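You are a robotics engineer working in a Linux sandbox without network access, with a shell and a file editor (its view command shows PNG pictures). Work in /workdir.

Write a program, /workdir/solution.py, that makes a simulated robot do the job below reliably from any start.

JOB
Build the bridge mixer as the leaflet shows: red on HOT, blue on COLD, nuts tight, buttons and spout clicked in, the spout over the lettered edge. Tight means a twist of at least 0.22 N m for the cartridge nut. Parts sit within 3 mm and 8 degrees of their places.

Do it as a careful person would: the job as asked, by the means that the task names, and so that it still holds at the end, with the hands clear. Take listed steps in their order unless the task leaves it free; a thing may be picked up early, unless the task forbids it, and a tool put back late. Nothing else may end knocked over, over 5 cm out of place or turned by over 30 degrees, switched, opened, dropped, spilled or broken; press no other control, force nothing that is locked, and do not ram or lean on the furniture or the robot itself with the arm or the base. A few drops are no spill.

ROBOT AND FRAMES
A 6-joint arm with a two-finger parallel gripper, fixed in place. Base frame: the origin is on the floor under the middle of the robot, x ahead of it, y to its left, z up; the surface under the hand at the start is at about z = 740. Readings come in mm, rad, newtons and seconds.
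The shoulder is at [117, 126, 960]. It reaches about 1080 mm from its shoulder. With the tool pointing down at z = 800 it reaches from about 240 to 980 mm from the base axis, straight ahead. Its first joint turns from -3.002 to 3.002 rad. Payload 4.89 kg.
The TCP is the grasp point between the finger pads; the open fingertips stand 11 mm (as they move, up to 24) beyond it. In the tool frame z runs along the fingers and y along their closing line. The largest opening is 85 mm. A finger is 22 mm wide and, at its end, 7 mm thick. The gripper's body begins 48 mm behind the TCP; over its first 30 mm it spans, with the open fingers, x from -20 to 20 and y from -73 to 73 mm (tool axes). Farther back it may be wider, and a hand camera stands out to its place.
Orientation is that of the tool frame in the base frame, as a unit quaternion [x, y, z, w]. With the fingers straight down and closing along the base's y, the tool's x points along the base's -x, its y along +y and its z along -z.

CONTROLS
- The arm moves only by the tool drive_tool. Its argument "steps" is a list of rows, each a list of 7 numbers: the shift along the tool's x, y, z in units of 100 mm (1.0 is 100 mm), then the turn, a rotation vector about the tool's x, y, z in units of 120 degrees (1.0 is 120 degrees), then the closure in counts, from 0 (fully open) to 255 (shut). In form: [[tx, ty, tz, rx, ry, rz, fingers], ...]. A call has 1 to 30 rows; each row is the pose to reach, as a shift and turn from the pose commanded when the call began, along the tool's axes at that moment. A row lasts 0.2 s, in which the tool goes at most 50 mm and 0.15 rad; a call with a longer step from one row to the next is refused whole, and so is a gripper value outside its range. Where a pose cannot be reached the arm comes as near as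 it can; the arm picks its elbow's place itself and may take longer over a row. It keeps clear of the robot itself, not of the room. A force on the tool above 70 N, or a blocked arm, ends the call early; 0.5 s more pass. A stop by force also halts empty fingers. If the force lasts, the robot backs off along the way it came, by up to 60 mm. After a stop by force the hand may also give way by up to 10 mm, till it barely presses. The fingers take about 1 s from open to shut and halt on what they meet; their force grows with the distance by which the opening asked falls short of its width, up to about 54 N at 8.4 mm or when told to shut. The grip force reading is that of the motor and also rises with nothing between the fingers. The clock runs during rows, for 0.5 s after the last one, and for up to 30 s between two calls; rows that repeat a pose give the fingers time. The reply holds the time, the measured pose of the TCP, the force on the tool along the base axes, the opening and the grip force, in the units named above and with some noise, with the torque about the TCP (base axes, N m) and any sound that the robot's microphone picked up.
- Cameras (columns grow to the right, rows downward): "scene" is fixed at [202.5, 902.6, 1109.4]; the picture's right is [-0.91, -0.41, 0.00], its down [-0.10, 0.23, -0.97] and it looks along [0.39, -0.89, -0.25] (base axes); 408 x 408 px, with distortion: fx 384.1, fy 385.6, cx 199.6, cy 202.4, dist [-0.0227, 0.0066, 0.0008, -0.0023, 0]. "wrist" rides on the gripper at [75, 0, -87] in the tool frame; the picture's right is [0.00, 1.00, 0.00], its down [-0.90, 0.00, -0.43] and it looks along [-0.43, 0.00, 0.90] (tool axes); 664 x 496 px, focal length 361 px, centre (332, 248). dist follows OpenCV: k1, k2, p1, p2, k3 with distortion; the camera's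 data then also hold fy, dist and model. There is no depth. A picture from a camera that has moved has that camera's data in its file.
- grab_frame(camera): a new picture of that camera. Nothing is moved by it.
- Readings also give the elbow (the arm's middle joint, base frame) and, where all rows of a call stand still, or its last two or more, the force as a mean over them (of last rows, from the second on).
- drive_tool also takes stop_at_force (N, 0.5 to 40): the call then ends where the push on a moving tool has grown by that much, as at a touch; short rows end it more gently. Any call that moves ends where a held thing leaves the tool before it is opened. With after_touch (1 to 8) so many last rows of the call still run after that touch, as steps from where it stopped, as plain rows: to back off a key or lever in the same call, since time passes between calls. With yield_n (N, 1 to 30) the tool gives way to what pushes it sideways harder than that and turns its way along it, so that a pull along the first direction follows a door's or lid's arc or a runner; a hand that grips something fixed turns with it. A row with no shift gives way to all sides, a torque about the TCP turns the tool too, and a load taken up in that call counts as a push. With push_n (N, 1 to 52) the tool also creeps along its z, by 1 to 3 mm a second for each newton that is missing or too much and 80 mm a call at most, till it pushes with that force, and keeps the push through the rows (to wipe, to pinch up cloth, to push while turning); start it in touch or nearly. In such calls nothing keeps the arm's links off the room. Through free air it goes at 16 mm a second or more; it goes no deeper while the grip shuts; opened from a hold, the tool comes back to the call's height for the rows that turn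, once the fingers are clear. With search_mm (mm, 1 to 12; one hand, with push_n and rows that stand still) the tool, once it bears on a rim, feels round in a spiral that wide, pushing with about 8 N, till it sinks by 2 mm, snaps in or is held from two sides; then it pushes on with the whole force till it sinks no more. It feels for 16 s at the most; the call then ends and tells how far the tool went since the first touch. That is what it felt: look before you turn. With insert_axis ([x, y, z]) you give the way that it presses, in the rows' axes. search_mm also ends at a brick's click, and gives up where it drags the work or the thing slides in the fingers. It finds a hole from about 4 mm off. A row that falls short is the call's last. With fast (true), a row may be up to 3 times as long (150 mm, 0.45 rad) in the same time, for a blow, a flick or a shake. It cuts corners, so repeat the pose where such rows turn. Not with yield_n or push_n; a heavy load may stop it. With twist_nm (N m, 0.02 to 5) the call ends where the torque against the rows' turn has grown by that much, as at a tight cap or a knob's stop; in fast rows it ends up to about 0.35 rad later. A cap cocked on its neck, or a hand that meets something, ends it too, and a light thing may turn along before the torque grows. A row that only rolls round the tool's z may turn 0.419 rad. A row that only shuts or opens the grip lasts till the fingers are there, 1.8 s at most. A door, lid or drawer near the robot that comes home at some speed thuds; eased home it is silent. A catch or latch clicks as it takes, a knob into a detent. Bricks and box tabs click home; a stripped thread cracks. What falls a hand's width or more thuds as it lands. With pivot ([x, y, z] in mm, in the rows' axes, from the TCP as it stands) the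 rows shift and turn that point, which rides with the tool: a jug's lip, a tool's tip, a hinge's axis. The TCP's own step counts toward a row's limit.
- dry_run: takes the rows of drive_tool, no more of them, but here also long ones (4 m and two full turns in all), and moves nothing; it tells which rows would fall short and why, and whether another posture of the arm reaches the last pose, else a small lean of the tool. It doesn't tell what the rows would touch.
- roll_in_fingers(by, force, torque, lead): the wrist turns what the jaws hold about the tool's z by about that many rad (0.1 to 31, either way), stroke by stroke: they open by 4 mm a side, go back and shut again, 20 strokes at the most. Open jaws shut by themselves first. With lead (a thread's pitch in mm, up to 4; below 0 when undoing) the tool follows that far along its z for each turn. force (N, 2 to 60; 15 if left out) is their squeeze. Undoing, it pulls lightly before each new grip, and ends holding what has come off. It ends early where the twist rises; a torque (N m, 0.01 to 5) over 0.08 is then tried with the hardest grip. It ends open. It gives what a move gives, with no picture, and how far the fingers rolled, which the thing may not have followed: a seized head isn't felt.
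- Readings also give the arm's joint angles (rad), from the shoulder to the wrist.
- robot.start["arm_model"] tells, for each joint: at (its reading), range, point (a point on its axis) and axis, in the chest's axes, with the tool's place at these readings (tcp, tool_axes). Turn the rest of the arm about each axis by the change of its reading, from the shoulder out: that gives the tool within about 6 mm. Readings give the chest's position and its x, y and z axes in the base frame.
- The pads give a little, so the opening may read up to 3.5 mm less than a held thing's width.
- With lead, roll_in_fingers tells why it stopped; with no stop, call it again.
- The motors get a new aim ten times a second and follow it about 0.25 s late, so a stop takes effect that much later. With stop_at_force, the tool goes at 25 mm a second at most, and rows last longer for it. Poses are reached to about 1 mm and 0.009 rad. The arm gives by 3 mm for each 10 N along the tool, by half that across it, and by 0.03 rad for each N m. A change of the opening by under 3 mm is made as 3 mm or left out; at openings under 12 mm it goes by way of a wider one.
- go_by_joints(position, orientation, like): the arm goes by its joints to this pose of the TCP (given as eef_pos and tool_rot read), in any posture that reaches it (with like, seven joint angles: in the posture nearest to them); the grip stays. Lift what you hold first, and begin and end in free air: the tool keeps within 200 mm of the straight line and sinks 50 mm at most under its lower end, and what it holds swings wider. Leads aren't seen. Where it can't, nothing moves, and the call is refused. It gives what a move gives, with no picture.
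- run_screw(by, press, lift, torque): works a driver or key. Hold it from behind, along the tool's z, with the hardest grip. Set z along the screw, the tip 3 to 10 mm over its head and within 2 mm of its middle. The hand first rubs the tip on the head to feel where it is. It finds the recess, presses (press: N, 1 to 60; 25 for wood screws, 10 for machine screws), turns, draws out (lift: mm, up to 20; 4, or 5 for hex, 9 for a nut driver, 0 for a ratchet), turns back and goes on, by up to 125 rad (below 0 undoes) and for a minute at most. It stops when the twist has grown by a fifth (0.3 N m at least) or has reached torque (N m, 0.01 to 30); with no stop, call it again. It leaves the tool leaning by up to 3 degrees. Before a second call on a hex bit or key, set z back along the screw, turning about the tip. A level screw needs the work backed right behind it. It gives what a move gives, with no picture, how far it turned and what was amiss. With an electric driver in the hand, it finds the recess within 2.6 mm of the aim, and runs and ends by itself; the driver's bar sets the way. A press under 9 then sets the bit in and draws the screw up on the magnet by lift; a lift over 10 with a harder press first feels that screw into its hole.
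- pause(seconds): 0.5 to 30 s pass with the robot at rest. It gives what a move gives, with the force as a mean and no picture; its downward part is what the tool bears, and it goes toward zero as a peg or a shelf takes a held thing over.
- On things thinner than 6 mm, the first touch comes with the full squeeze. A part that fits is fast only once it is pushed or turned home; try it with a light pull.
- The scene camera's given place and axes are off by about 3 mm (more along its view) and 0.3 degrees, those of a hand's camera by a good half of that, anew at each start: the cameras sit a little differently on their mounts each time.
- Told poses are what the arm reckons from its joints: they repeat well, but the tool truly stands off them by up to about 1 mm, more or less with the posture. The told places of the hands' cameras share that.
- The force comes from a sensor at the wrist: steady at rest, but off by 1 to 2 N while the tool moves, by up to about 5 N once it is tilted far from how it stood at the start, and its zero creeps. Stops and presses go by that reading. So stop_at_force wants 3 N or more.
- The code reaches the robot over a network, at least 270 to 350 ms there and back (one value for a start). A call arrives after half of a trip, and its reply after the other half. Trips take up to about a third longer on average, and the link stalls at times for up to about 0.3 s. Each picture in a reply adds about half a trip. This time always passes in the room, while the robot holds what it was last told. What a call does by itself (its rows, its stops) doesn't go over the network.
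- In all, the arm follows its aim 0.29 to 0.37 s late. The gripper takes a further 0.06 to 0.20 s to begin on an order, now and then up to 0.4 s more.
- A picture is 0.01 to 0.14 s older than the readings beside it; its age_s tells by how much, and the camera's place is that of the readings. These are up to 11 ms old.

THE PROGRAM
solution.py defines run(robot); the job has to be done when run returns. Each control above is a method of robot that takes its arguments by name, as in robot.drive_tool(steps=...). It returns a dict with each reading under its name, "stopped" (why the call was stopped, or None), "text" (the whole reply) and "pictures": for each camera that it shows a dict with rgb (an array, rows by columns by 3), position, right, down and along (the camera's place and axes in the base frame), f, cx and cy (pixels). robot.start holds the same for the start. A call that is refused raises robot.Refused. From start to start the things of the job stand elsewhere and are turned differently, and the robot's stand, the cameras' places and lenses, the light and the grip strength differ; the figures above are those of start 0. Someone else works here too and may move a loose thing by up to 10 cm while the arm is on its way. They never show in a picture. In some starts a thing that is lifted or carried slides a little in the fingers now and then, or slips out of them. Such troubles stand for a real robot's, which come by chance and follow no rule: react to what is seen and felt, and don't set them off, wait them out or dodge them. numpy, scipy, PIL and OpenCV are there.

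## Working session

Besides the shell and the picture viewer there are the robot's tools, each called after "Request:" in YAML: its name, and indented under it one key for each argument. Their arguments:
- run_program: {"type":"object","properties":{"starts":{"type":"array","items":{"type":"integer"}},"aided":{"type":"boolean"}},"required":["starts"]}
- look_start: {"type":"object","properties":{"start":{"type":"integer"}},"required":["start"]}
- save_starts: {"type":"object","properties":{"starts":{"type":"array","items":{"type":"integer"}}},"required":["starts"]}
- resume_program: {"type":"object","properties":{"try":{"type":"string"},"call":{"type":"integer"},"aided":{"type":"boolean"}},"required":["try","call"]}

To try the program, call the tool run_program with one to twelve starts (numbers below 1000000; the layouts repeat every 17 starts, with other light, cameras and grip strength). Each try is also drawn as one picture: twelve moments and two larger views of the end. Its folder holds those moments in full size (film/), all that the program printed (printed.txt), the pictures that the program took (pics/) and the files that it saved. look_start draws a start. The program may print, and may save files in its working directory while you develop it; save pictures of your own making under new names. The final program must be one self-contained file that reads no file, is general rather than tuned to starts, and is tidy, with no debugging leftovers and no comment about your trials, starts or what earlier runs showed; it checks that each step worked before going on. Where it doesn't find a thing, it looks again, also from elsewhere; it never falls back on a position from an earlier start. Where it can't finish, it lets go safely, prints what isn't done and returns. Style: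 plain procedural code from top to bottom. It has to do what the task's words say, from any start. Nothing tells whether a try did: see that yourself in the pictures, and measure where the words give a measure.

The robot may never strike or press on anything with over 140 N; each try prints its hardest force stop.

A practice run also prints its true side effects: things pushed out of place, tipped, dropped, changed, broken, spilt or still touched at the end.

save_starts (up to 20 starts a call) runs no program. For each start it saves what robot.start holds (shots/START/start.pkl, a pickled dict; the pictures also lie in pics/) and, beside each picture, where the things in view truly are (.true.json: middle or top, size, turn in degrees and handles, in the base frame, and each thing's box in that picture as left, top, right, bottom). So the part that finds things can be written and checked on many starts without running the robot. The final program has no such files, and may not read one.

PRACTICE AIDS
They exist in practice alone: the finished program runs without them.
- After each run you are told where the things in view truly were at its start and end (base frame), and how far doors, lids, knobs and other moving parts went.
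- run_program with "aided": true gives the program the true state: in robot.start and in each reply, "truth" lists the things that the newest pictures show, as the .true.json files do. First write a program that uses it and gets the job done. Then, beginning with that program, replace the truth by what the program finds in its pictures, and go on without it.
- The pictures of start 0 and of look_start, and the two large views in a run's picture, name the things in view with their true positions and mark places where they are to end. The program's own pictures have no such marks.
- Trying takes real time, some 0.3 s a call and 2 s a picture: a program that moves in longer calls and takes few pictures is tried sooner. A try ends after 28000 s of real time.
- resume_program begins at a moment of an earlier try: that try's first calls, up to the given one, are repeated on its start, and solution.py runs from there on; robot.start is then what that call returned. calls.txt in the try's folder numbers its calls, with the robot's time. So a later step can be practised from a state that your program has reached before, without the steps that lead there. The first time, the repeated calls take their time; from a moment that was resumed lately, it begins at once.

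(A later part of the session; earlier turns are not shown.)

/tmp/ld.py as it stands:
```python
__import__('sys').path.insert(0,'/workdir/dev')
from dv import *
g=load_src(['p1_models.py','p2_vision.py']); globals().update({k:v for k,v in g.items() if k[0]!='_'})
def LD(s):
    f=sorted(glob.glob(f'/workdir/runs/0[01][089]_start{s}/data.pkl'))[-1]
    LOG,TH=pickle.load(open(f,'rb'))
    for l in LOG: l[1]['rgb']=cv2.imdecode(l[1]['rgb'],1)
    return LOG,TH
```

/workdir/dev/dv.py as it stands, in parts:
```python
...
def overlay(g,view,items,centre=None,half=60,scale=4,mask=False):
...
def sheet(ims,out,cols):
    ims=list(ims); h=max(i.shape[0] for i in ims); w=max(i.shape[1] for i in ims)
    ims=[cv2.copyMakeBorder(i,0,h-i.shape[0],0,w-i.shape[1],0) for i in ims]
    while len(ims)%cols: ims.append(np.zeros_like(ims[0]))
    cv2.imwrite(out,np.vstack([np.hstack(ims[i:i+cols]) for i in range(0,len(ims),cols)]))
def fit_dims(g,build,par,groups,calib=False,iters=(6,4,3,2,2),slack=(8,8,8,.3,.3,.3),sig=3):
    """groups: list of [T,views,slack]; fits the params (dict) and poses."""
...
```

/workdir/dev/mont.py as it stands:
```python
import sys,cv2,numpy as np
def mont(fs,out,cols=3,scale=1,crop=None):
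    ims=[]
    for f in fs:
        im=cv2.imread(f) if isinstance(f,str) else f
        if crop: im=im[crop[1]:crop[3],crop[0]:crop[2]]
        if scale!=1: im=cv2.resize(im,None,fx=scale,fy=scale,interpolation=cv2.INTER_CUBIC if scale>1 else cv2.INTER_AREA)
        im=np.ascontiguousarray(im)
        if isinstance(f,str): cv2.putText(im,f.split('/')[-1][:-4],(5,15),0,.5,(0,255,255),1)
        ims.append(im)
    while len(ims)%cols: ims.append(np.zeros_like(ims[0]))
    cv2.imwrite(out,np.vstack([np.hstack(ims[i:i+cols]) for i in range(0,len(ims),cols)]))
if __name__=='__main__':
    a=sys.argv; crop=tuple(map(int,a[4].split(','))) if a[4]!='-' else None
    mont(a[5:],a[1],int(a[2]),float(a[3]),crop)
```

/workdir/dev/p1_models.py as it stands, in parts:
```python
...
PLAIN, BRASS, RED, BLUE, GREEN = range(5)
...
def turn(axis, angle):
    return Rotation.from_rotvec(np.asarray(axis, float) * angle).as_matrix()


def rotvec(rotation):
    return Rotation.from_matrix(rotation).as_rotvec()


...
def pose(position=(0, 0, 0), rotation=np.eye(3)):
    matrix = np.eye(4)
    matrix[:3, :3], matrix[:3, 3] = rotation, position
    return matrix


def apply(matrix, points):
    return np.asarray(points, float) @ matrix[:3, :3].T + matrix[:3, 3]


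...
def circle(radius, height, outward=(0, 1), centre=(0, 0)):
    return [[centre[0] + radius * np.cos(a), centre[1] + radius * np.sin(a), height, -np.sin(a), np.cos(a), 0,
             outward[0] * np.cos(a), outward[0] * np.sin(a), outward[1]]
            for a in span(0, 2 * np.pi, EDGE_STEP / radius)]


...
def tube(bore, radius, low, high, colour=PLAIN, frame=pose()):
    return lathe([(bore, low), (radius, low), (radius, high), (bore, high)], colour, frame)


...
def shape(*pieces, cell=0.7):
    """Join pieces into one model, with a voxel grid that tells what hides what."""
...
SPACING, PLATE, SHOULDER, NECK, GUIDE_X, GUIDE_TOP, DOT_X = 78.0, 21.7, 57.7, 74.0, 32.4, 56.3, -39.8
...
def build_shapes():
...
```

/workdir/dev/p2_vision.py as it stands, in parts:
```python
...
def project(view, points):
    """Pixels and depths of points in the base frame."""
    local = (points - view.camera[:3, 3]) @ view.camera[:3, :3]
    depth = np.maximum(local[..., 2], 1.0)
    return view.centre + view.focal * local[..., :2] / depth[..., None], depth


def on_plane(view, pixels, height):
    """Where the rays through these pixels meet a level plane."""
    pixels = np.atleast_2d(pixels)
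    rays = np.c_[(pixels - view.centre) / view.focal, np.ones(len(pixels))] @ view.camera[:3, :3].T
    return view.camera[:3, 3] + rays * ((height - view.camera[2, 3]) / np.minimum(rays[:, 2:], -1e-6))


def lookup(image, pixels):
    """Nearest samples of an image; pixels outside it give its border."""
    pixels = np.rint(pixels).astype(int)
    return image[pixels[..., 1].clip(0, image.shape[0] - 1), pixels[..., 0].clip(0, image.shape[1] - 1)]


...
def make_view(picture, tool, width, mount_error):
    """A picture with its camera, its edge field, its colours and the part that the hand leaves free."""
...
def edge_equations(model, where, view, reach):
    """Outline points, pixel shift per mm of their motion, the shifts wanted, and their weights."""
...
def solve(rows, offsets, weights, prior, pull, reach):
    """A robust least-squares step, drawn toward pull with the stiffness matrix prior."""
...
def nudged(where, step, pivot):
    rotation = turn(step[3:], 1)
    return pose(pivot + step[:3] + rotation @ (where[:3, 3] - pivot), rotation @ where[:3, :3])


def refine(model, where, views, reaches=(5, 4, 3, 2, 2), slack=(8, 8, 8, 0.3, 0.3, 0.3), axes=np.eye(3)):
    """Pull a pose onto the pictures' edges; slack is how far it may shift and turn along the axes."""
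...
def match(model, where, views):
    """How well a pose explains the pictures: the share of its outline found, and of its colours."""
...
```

View /tmp/a.png

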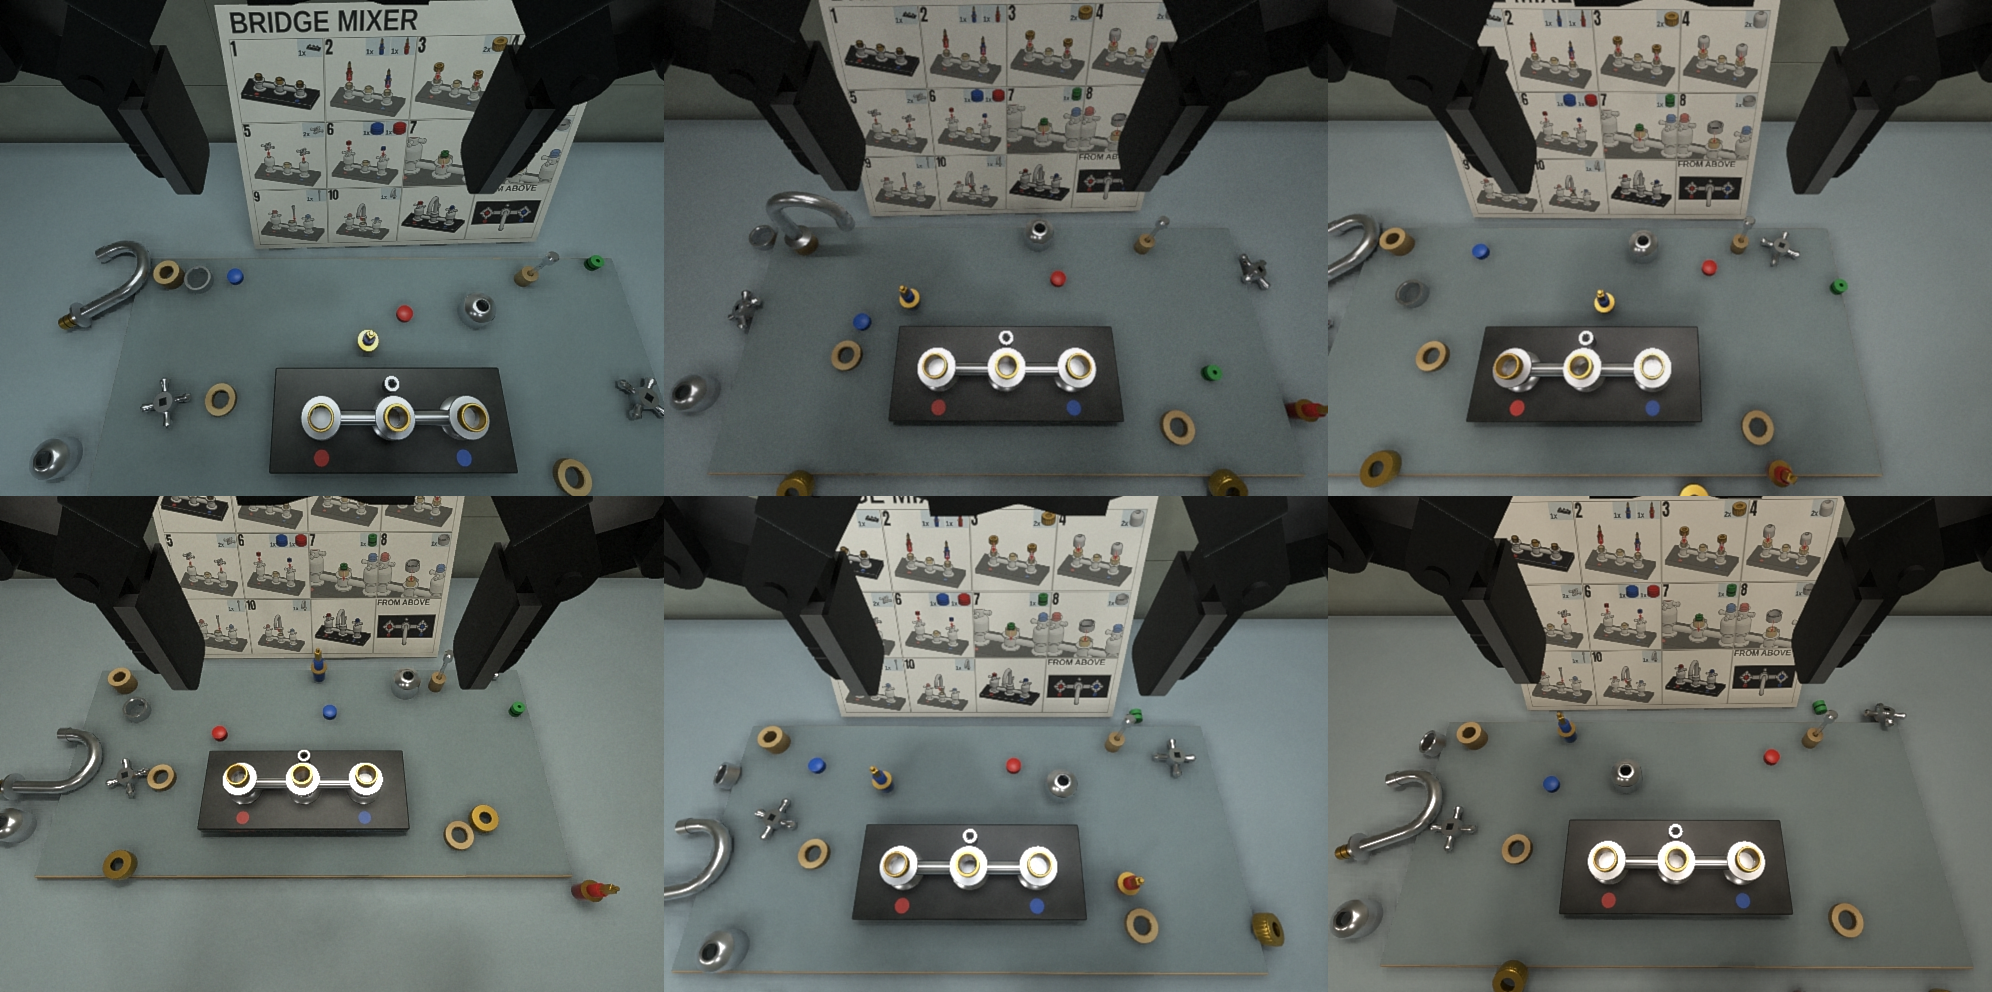

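```bash
cd /workdir; python3 - <<'E'
exec(open('/tmp/ld.py').read())
for s in range(17):
    L,T=LD(s); b=[t for t in T if t['name']=='mixer base'][0]['centre']
    print(s,b[:2],'; '.join('%s (%d,%d,%d) y%d t%d'%(t['name'].split()[-1][:5],t['centre'][0]-b[0],t['centre'][1]-b[1],t['centre'][2],t['yaw'],t['tilt']) for t in T if not t['name'].startswith('mixer') and (t['tilt']>1 or 'swan' in t['name'])))
E
```

```text
0 [610.0, -15.0] cartr (-168,-353,753) y-77 t84; spout (176,381,757) y63 t84
1 [660.0, 35.0] handl (80,350,757) y-164 t29; handl (139,-354,752) y35 t19; nut (-123,232,755) y-24 t26; nut (-121,-244,755) y107 t29; spout (178,251,819) y0 t3
2 [660.0, 135.0] shrou (-89,363,763) y-21 t18; spout (169,382,757) y67 t84
3 [760.0, 85.0] spout (43,357,761) y96 t90
4 [660.0, -15.0] handl (140,-354,752) y36 t19; ring (87,349,756) y73 t31; nut (-123,165,755) y89 t26; spout (169,363,760) y100 t89
5 [760.0, 85.0] cartr (-165,-327,753) y-88 t84; handl (136,-350,757) y-111 t28; nut (-26,-353,755) y-149 t25; spout (178,251,819) y0 t3
6 [660.0, 35.0] shrou (-116,352,763) y-16 t18; nut (-130,218,757) y-95 t90; spout (205,321,758) y25 t97
7 [760.0, 85.0] shrou (-40,355,764) y159 t23; nut (-85,-348,757) y-115 t35; spout (120,361,758) y91 t97
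8 [710.0, 85.0] shrou (-121,324,764) y-83 t26; nut (-121,-234,755) y-120 t28; spout (193,355,758) y-132 t97
9 [760.0, 35.0] nut (-124,-192,755) y168 t25; spout (254,276,759) y134 t97
10 [660.0, 85.0] limit (228,-245,748) y-91 t90; ring (127,348,756) y-28 t33; nut (-64,-349,756) y122 t33; spout (11,370,760) y90 t87
11 [810.0, -15.0] shrou (-135,338,762) y-144 t17; handl (28,-354,753) y103 t16; ring (144,349,756) y95 t31; spout (240,323,754) y134 t95
12 [760.0, 135.0] shrou (-128,320,763) y-49 t21; handl (182,-346,758) y170 t32; spout (202,342,758) y59 t97
13 [710.0, 35.0] shrou (-73,353,764) y-170 t26; spout (225,344,757) y11 t95
14 [660.0, 35.0] handl (219,-319,757) y167 t29; limit (236,-229,748) y98 t90; ring (170,352,755) y51 t26; nut (-121,185,755) y-105 t30; spout (71,375,759) y90 t87
15 [710.0, 85.0] nut (-95,-348,757) y67 t37; spout (192,359,756) y61 t88
16 [760.0, 35.0] handl (10,355,753) y96 t17; handl (83,-356,752) y23 t19; spout (201,283,762) y72 t90
```

```bash
cd /workdir; python3 - <<'E'
exec(open('/tmp/ld.py').read())
ims=[]
for s in range(17):
    L,T=LD(s)
    l=[l for l in L if l[0].startswith('close swan')][0]
    ims.append(cv2.resize(np.ascontiguousarray(l[1]['rgb'][::-1,::-1,::-1]),None,fx=.6,fy=.6,interpolation=cv2.INTER_AREA))
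    cv2.putText(ims[-1],str(s),(5,20),0,.7,(0,255,255),2)
sheet(ims,'/tmp/a.png',5)
E
```

```text
(no output)
```

View /tmp/a.png

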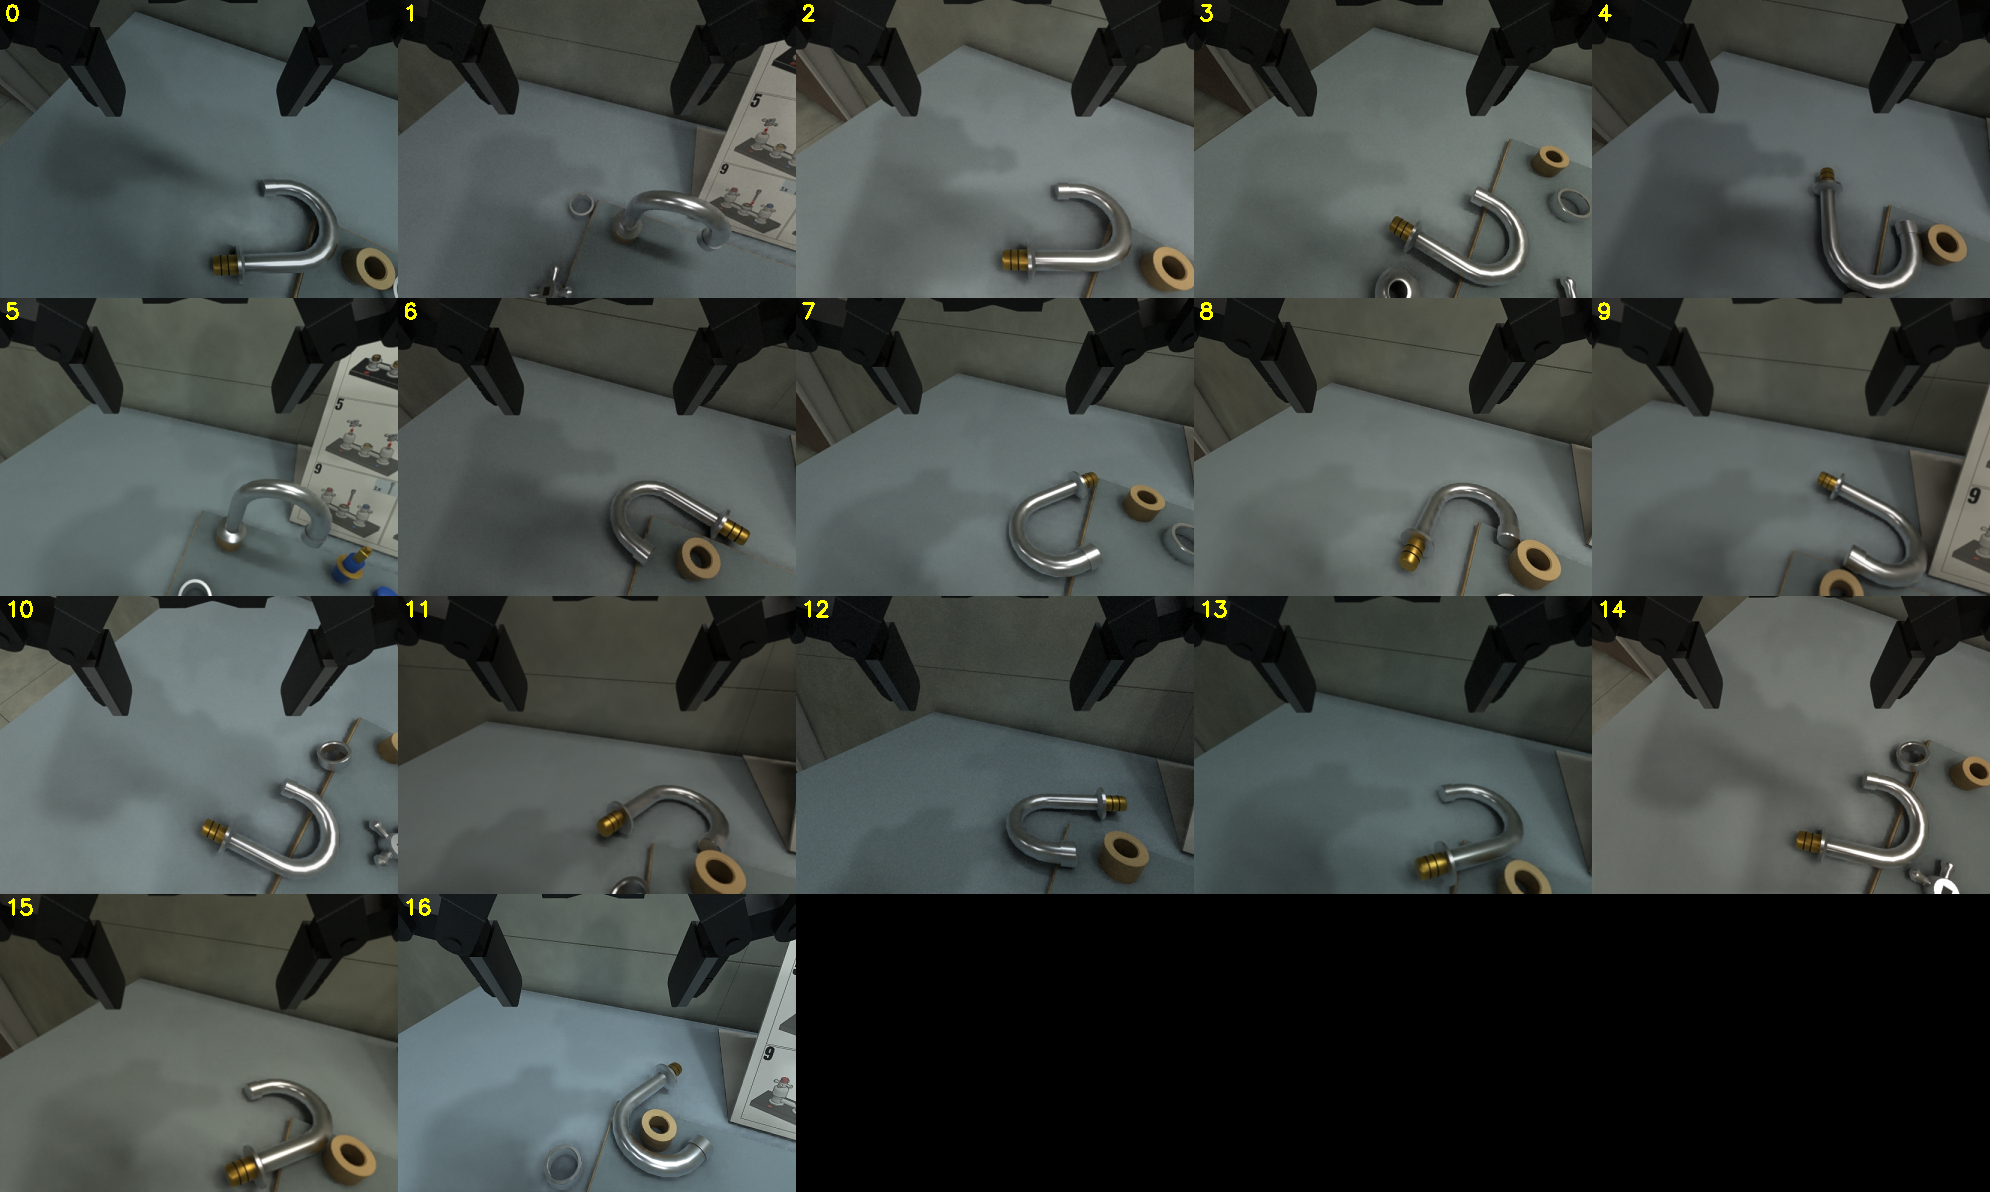

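```bash
cd /workdir; cat > /tmp/cal.py <<'E'
exec(open('/tmp/ld.py').read())
SH=build_shapes()
def blobs(view,colour,least=12):
    count,_,stats,centres=cv2.connectedComponentsWithStats(((view.colours==colour)&view.free).astype(np.uint8))
    return centres[1:][stats[1:,4]>=least]
def spot_base(view):
    best=(0,None)
    for hot in on_plane(view,blobs(view,RED),752+PLATE):
        for cold in on_plane(view,blobs(view,BLUE),752+PLATE):
            if abs(np.linalg.norm(hot-cold)-2*SPACING)<12:
                R=turn(Z,np.arctan2(*(cold-hot)[:2]*[1,-1]))
                T=refine(SH['base'],pose((hot+cold)/2-R@[DOT_X,0,PLATE],R),[view],slack=(8,8,8,1e-4,1e-4,.1))
                m=match(SH['base'],T,[view])[0]
                if m>best[0]: best=(m,T)
    return best
def calibrate(T,views):
    err=pose(); gone=np.zeros(12)
    prior=np.diag(np.array([10,10,10,1e-4,1e-4,.1,2,2,2,.005,.005,.005])**-2.)
    for reach in (5,4,3,2,2,2):
        rows,off,ws=[],[],[]
        for v in views:
            p,s,o,w=edge_equations(SH['base'],T,v,reach); Rc=v.camera[:3,:3]
            rows.append(np.c_[s,np.cross(p-T[:3,3],s),-s@Rc,-np.cross(p-v.camera[:3,3],s)@Rc]); off.append(o); ws.append(w)
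        st=solve(np.vstack(rows),np.concatenate(off),np.concatenate(ws),prior,-gone,reach); gone+=st
        T=nudged(T,st[:6],T[:3,3]); E=pose(st[6:9],turn(st[9:],1)); err=err@E
        for v in views: v.camera=v.camera@E
    return T,err
if __name__=='__main__':
    out={}
    for s in range(17):
        L,TH=LD(s); t0=time.time()
        v=make_view(L[0][1],L[0][2],L[0][3],pose()); m,T=spot_base(v)
        vs=[make_view(l[1],l[2],l[3],pose()) for l in L if l[0]=='cal']
        T2,err=calibrate(T,vs); out[s]=(T2,err)
        print(s,round(m,2),T[:3,3].round(1),T2[:3,3].round(2),np.degrees(rotvec(T2[:3,:3]))[2].round(2),err[:3,3].round(2),np.degrees(rotvec(err[:3,:3])).round(2),[round(match(SH['base'],T2,[v])[0],2) for v in vs],round(time.time()-t0,1))
    pickle.dump(out,open('/tmp/cal.pkl','wb'))
E
python3 /tmp/cal.py | sed 's/np.float64//g'; ls runs/010_start10/film
```

```text
0 0.75 [609.3 -16.1 754.6] [610.1  -15.3  752.17] -0.01 [ 1.21 -0.49  1.03] [-0.21 -0.08  0.1 ] [(0.68), (0.77), (0.67), (0.67), (0.78), (0.76)] 0.6
1 0.58 [660.7  36.9 754.5] [660.39  34.98 752.11] 0.01 [-1.98 -0.75  1.41] [-0.1   0.08 -0.18] [(0.69), (0.72), (0.6), (0.63), (0.71), (0.71)] 0.6
2 0.65 [659.5 134.8 754.6] [660.51 135.6  752.56] 0.0 [0.48 0.01 0.82] [-0.12 -0.08  0.08] [(0.69), (0.72), (0.64), (0.64), (0.74), (0.74)] 0.6
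3 0.66 [759.9  86.2 751. ] [759.43  85.79 751.17] 0.09 [-1.06 -0.39 -0.25] [-0.08  0.08  0.06] [(0.69), (0.76), (0.67), (0.66), (0.77), (0.77)] 0.6
4 0.65 [659.4 -15.5 754.5] [659.92 -14.82 751.76] 0.05 [ 1.41 -2.86  1.1 ] [-0.44 -0.02 -0.05] [(0.72), (0.71), (0.65), (0.66), (0.74), (0.74)] 0.6
5 0.64 [760.8  86.6 750.6] [759.83  85.53 750.7 ] -0.04 [-0.91 -1.8  -0.78] [-0.29 -0.03  0.06] [(0.72), (0.73), (0.62), (0.65), (0.73), (0.72)] 0.5
6 0.64 [658.5  35.  752. ] [659.59  35.64 751.82] 0.11 [ 0.61 -0.36 -0.31] [-0.26 -0.01  0.05] [(0.67), (0.74), (0.65), (0.63), (0.74), (0.76)] 0.5
7 0.69 [763.4  84.9 748.1] [760.87  84.4  752.54] 0.2 [-1.3  -1.3  -4.74] [-0.2   0.13 -0.2 ] [(0.72), (0.72), (0.57), (0.65), (0.73), (0.74)] 0.5
8 0.64 [709.4  86.6 755.2] [709.75  85.15 752.5 ] -0.11 [-0.11  0.01  1.99] [-0.05 -0.13 -0.23] [(0.73), (0.76), (0.69), (0.67), (0.77), (0.79)] 0.6
9 0.55 [757.1  36.2 752.5] [759.76  35.31 751.45] -0.04 [-1.3  -0.02  1.99] [-0.33  0.07  0.13] [(0.62), (0.7), (0.59), (0.51), (0.69), (0.68)] 0.5
10 0.68 [656.4  80.6 752.5] [657.35  81.99 746.85] -0.04 [0.05 0.93 4.43] [ 0.36  0.19 -0.05] [(0.68), (0.15), (0.18), (0.47), (0.37), (0.68)] 0.6
11 0.62 [810.6 -18.4 751.5] [810.29 -14.76 751.71] -0.18 [ 2.31 -1.38 -0.53] [-0.21  0.11  0.22] [(0.67), (0.71), (0.62), (0.61), (0.72), (0.71)] 0.6
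12 0.66 [759.3 136.4 751.7] [759.71 135.27 751.47] 0.18 [ 0.09 -1.35  0.75] [-0.27 -0.11 -0.13] [(0.73), (0.71), (0.6), (0.65), (0.73), (0.72)] 0.6
13 0.55 [708.7  38.6 751.2] [709.61  36.14 751.66] 0.28 [-1.7  -1.53 -0.65] [-0.53 -0.01 -0.13] [(0.63), (0.71), (0.58), (0.59), (0.72), (0.67)] 0.5
14 0.67 [663.1  31.7 753.1] [661.2   33.72 754.32] 0.28 [ 0.12 -1.56 -3.5 ] [-0.2   0.36 -0.29] [(0.71), (0.44), (0.64), (0.23), (0.28), (0.76)] 0.6
15 0.54 [710.   83.7 753.1] [710.3   84.38 751.95] -0.05 [ 0.59 -1.08  0.89] [-0.3  -0.06 -0.07] [(0.57), (0.69), (0.55), (0.59), (0.69), (0.69)] 0.6
16 0.71 [763.6  36.8 750. ] [760.01  35.19 751.77] 0.53 [-1.4  -1.37 -2.23] [ 0.14  0.12 -0.6 ] [(0.75), (0.55), (0.64), (0.61), (0.62), (0.77)] 0.6
00_0s.png
01_8s.png
02_21s.png
03_26s.png
04_37s.png
05_42s.png
06_52s.png
07_57s.png
08_70s.png
09_75s.png
10_86s.png
11_89s.png
```

```bash
cd /workdir; sed -i 's/for reach in (5,4,3,2,2,2):/for reach in (12,10,8,6,4,3,2,2):/' /tmp/cal.py; python3 /tmp/cal.py | sed 's/np.float64//g'; python3 dev/mont.py /tmp/a.png 4 1 - runs/010_start10/film/*.png
```

```text
0 0.75 [609.3 -16.1 754.6] [610.1  -15.3  752.17] -0.01 [ 1.21 -0.47  1.02] [-0.21 -0.08  0.09] [(0.68), (0.77), (0.67), (0.67), (0.78), (0.76)] 0.7
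1 0.58 [660.7  36.9 754.5] [660.39  34.98 752.11] 0.0 [-1.97 -0.76  1.41] [-0.1   0.07 -0.17] [(0.69), (0.72), (0.6), (0.63), (0.71), (0.71)] 0.7
2 0.65 [659.5 134.8 754.6] [660.51 135.6  752.56] -0.01 [0.48 0.03 0.83] [-0.12 -0.08  0.09] [(0.69), (0.72), (0.64), (0.64), (0.74), (0.74)] 0.7
3 0.66 [759.9  86.2 751. ] [759.43  85.79 751.17] 0.09 [-1.06 -0.38 -0.24] [-0.08  0.07  0.07] [(0.69), (0.76), (0.67), (0.67), (0.77), (0.77)] 0.6
4 0.65 [659.4 -15.5 754.5] [659.92 -14.82 751.76] 0.06 [ 1.41 -2.86  1.1 ] [-0.44 -0.02 -0.06] [(0.72), (0.71), (0.65), (0.66), (0.74), (0.74)] 0.6
5 0.64 [760.8  86.6 750.6] [759.83  85.53 750.69] -0.04 [-0.91 -1.8  -0.77] [-0.29 -0.03  0.06] [(0.72), (0.73), (0.62), (0.65), (0.73), (0.72)] 0.6
6 0.64 [658.5  35.  752. ] [659.59  35.64 751.82] 0.1 [ 0.61 -0.38 -0.32] [-0.26 -0.01  0.06] [(0.67), (0.74), (0.65), (0.63), (0.74), (0.76)] 0.6
7 0.69 [763.4  84.9 748.1] [760.87  84.4  752.54] 0.2 [-1.3  -1.32 -4.74] [-0.2   0.13 -0.19] [(0.72), (0.72), (0.57), (0.65), (0.73), (0.74)] 0.6
8 0.64 [709.4  86.6 755.2] [709.75  85.14 752.5 ] -0.12 [-0.09  0.02  1.98] [-0.05 -0.14 -0.23] [(0.73), (0.76), (0.69), (0.67), (0.77), (0.79)] 0.7
9 0.55 [757.1  36.2 752.5] [759.76  35.3  751.45] -0.03 [-1.31 -0.01  1.99] [-0.33  0.08  0.12] [(0.62), (0.7), (0.59), (0.51), (0.69), (0.68)] 0.7
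10 0.68 [656.4  80.6 752.5] [659.62  85.53 751.9 ] 0.02 [ 3.71  0.71 -0.52] [-0.42  0.19 -0.12] [(0.74), (0.75), (0.64), (0.6), (0.75), (0.74)] 0.7
11 0.62 [810.6 -18.4 751.5] [810.29 -14.76 751.7 ] -0.18 [ 2.32 -1.39 -0.53] [-0.21  0.11  0.22] [(0.67), (0.71), (0.62), (0.61), (0.72), (0.71)] 0.7
12 0.66 [759.3 136.4 751.7] [759.71 135.27 751.47] 0.18 [ 0.1  -1.35  0.75] [-0.27 -0.12 -0.13] [(0.73), (0.71), (0.6), (0.65), (0.73), (0.71)] 0.6
13 0.55 [708.7  38.6 751.2] [709.61  36.14 751.67] 0.28 [-1.7  -1.53 -0.66] [-0.53 -0.01 -0.13] [(0.63), (0.71), (0.58), (0.59), (0.72), (0.67)] 0.6
14 0.67 [663.1  31.7 753.1] [659.95  35.38 751.95] -0.02 [ 2.51 -2.55 -1.52] [-0.05  0.18 -0.02] [(0.73), (0.75), (0.66), (0.65), (0.76), (0.77)] 0.6
15 0.54 [710.   83.7 753.1] [710.3   84.39 751.95] -0.04 [ 0.59 -1.05  0.9 ] [-0.3  -0.06 -0.07] [(0.57), (0.69), (0.55), (0.59), (0.69), (0.69)] 0.6
16 0.71 [763.6  36.8 750. ] [759.7   34.78 752.18] 0.14 [-1.63 -2.4  -2.83] [-0.02  0.02 -0.25] [(0.76), (0.75), (0.68), (0.68), (0.78), (0.77)] 0.6
```

View /tmp/a.png

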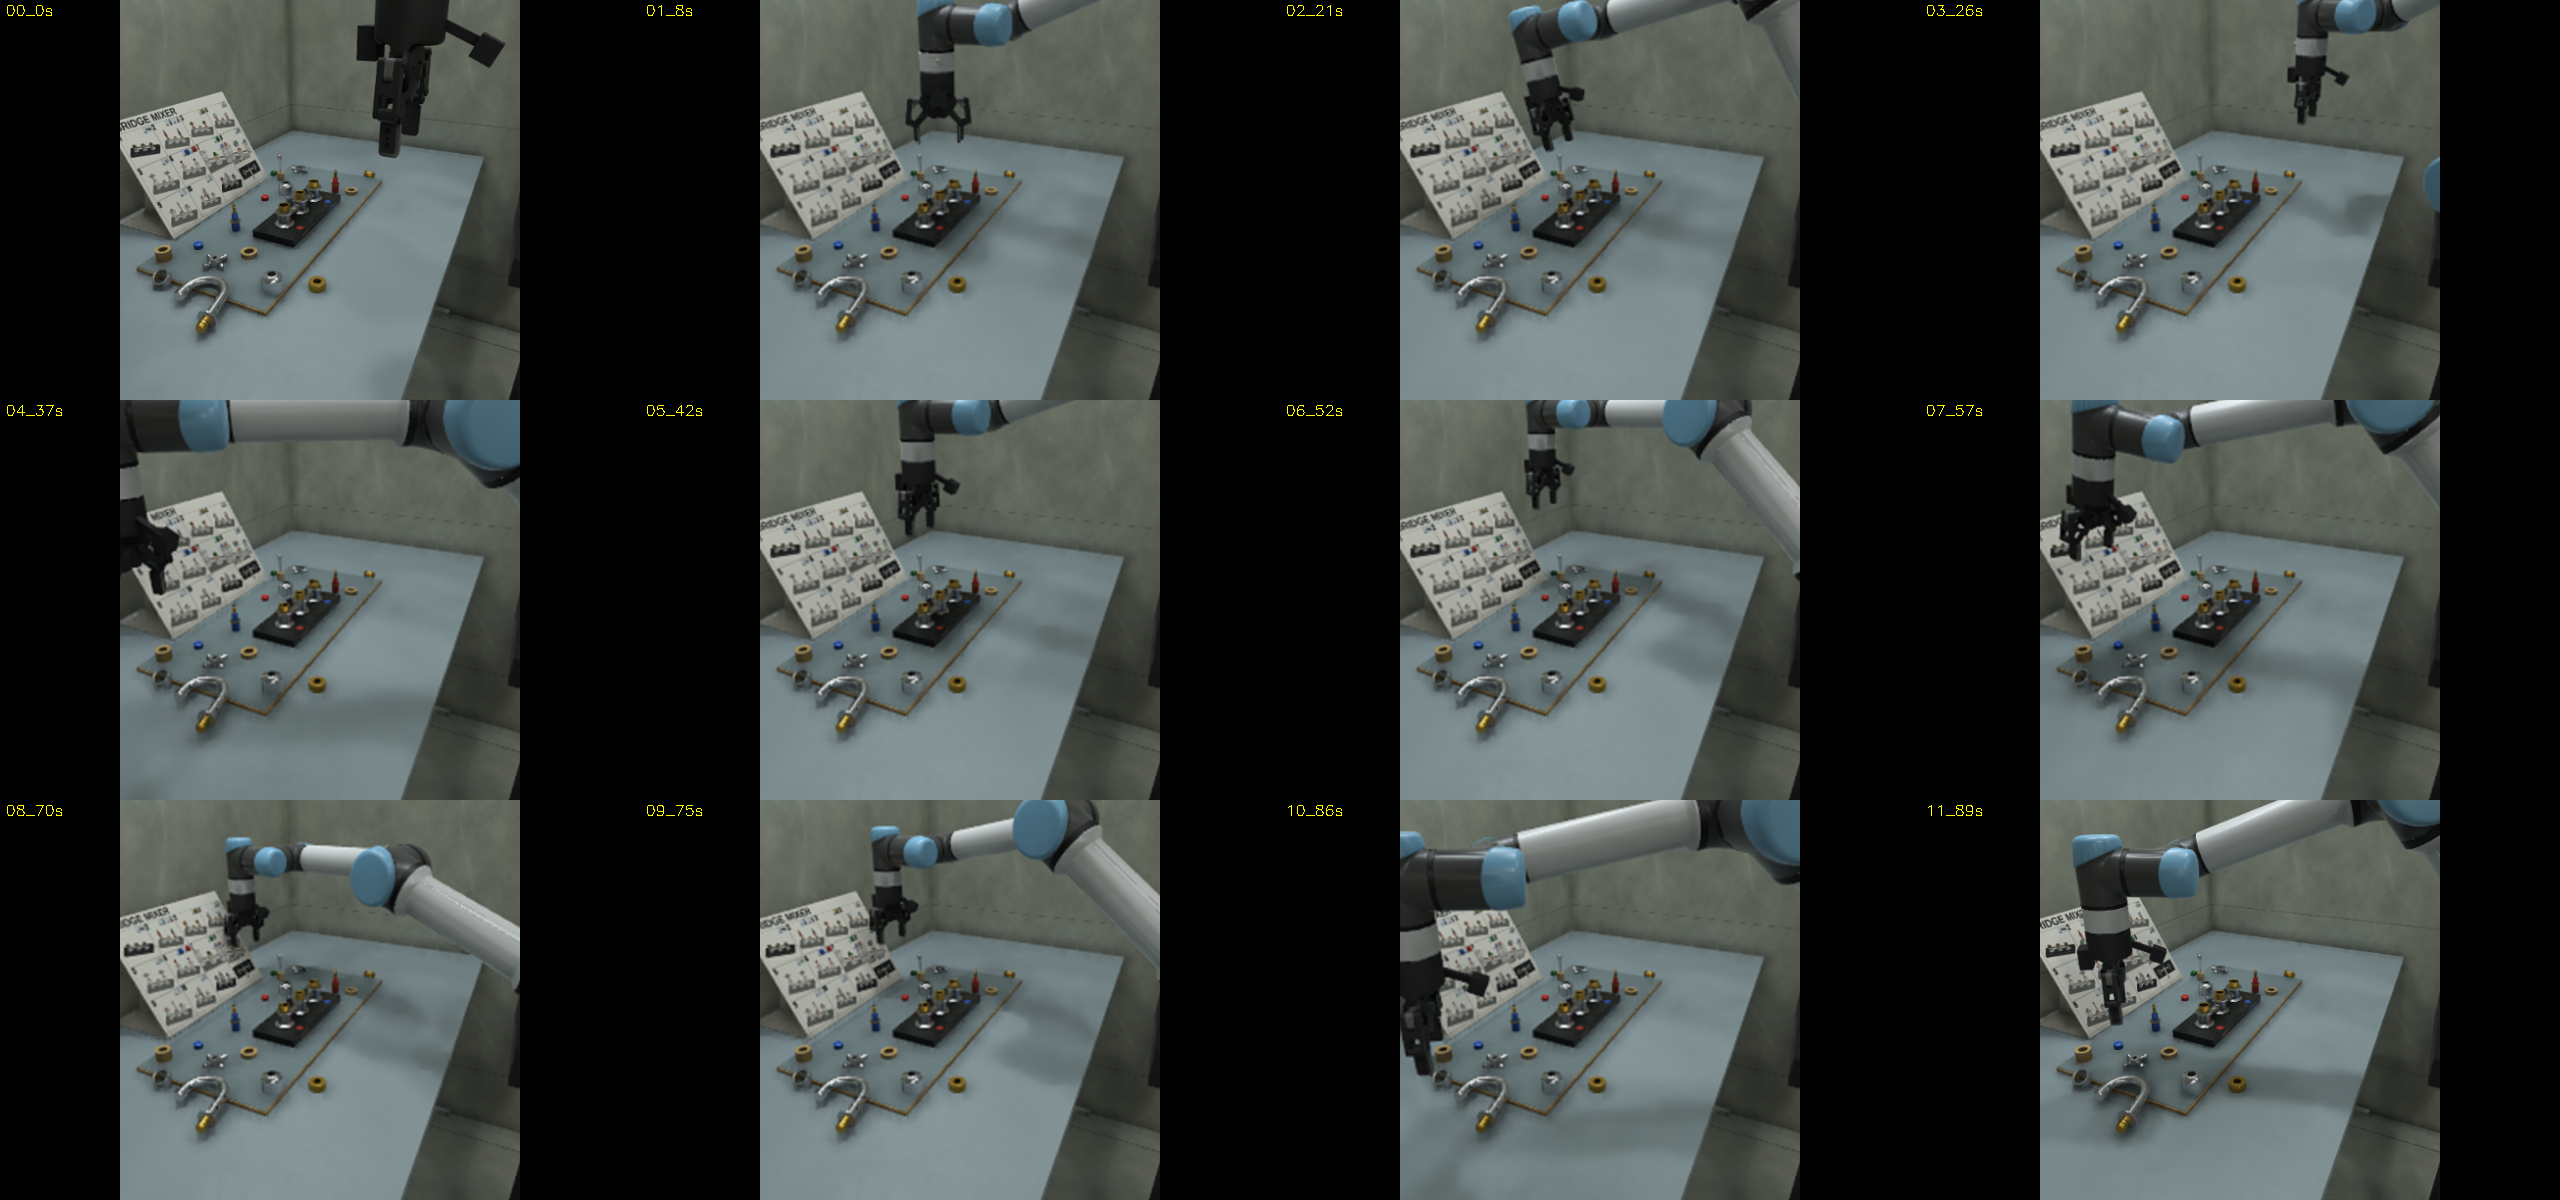

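```bash
cd /workdir; python3 - <<'E'
exec(open('/tmp/ld.py').read())
from types import SimpleNamespace
ims=[]
for s in (0,10,3):
    st=pickle.load(open(f'shots/{s}/start.pkl','rb')); p=st['pictures']['scene']
    tool=pose(st['eef_pos'],Rotation.from_quat(st['tool_rot']).as_matrix())
    v=make_view(p,tool,85,pose())
    c=project(v,apply(tool,[20,0,-60.]))[0].astype(int); S=6
    im=cv2.copyMakeBorder((255*(v.rgb[...,::-1]/255.)**.6).astype(np.uint8),100,100,100,100,0)[c[1]+50:c[1]+150,c[0]+50:c[0]+150]
    im=cv2.resize(im,None,fx=S,fy=S,interpolation=cv2.INTER_CUBIC)
    for x in range(-60,121,20):
        for z in range(-140,21,20):
            q=(project(v,apply(tool,[x,0,z*1.]))[0]-c+50.5)*S
            cv2.circle(im,tuple(q.astype(int)),2,(0,0,255) if x==0 or z==0 else (0,255,255),-1)
    ims.append(im)
sheet(ims,'/tmp/a.png',3)
E
```

```text
(no output)
```

View /tmp/a.png

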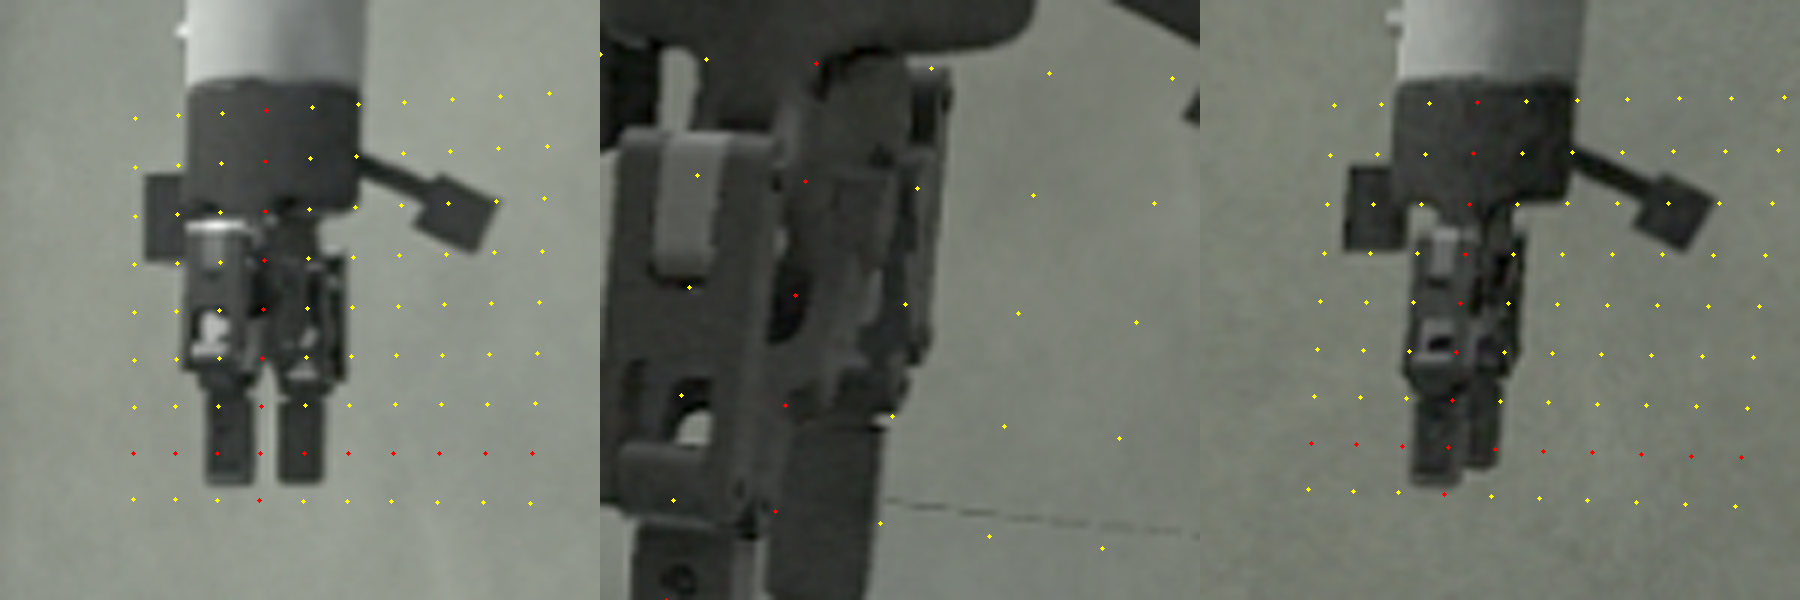

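```bash
cd /workdir
cp /tmp/ld.py /tmp/cal.py dev/
cat > /tmp/f1.py <<'E'
exec(open('/tmp/ld.py').read())
CAL=pickle.load(open('/tmp/cal.pkl','rb'))
def VS(s,tags):
    L,TH=LD(s); return [make_view(l[1],l[2],l[3],CAL[s][1]) for l in L if l[0].startswith(tags)],TH
def sees(v,p,m=25):
    px=project(v,np.array(p,float))[0]; return all(lookup(v.free,px+d) for d in ([0,0],[m,0],[-m,0],[0,m],[0,-m]))
E
python3 - <<'E'
exec(open('/tmp/f1.py').read())
def build(ro,ri,h): return shape(tube(ri,ro,0,h,BRASS))
ims=[]
for name,c,par in (('lowR',(-60,-190),dict(ro=18,ri=10.5,h=7)),('lowL',(20,190),dict(ro=18,ri=10.5,h=7)),('tall',(175,280),dict(ro=18,ri=10.5,h=22)),('rod',(175,-200),dict(ro=11,ri=3.8,h=24))):
    G=[]
    for s in (3,10,14):
        vs,TH=VS(s,('survey','cal','close')); T=CAL[s][0]@pose((*c,0))
        vs=[v for v in vs if sees(v,T[:3,3],30)]
        G.append([refine(build(**par),T,vs,(8,6,4),(8,8,.01,1e-4,1e-4,1e-4)),vs,(8,8,.01,1e-4,1e-4,1e-4)])
    m,_=fit_dims(g,build,par,G,iters=(4,3,2,2))
    print(name,[(np.linalg.inv(CAL[s][0])@x[0])[:3,3].round(1) for s,x in zip((3,10,14),G)])
    ims+=[overlay(g,v,[(m,G[0][0])],half=45,scale=4) for v in G[0][1][:4]]
sheet(ims,'/tmp/a.png',4)
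E
```

```text
{'ro': 17.69, 'ri': 10.37, 'h': 5.53}
   [ 699.87 -110.3   751.18] [-0.   0.   0.1] [0.29 0.58]
   [ 600.02 -110.67  751.9 ] [-0.  0.  0.] [0.32 0.57]
   [ 600.52 -160.83  751.95] [-0.  0. -0.] [0.31 0.58]
lowR [array([ -59.9, -196. ,   -0. ]), array([ -59.7, -196.2,   -0. ]), array([ -59.4, -196.2,   -0. ])]
{'ro': 17.1, 'ri': 11.0, 'h': 5.61}
   [780.21 282.13 751.17] [-0.   0.   0.1] [0.25 0.54]
   [680.14 279.83 751.9 ] [-0. -0.  0.] [0.21 0.41]
   [679.67 231.52 751.94] [-0. -0. -0.] [0.31 0.55]
lowL [array([ 21.1, 196.3,   0. ]), array([ 20.6, 194.3,   0. ]), array([ 19.7, 196.1,  -0. ])]
{'ro': 16.42, 'ri': 11.21, 'h': 22.94}
   [933.74 371.4  751.17] [-0.   0.   0.1] [0.22 0.79]
   [834.24 370.43 751.9 ] [-0. -0.  0.] [0.22 0.77]
   [834.85 320.36 751.94] [-0. -0. -0.] [0.22 0.76]
tall [array([174.7, 285.3,   0. ]), array([174.7, 284.8,   0. ]), array([174.8, 285. ,   0. ])]
{'ro': 10.82, 'ri': 4.19, 'h': 24.53}
   [ 934.88 -113.7   751.18] [-0.   0.   0.1] [0.71 0.64]
   [ 834.71 -114.53  751.9 ] [-0. -0.  0.] [0.68 0.61]
   [ 835.14 -164.62  751.96] [-0. -0. -0.] [0.71 0.64]
rod [array([ 175.1, -199.8,    0. ]), array([ 175. , -200.1,   -0. ]), array([ 175.3, -200. ,    0. ])]
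```

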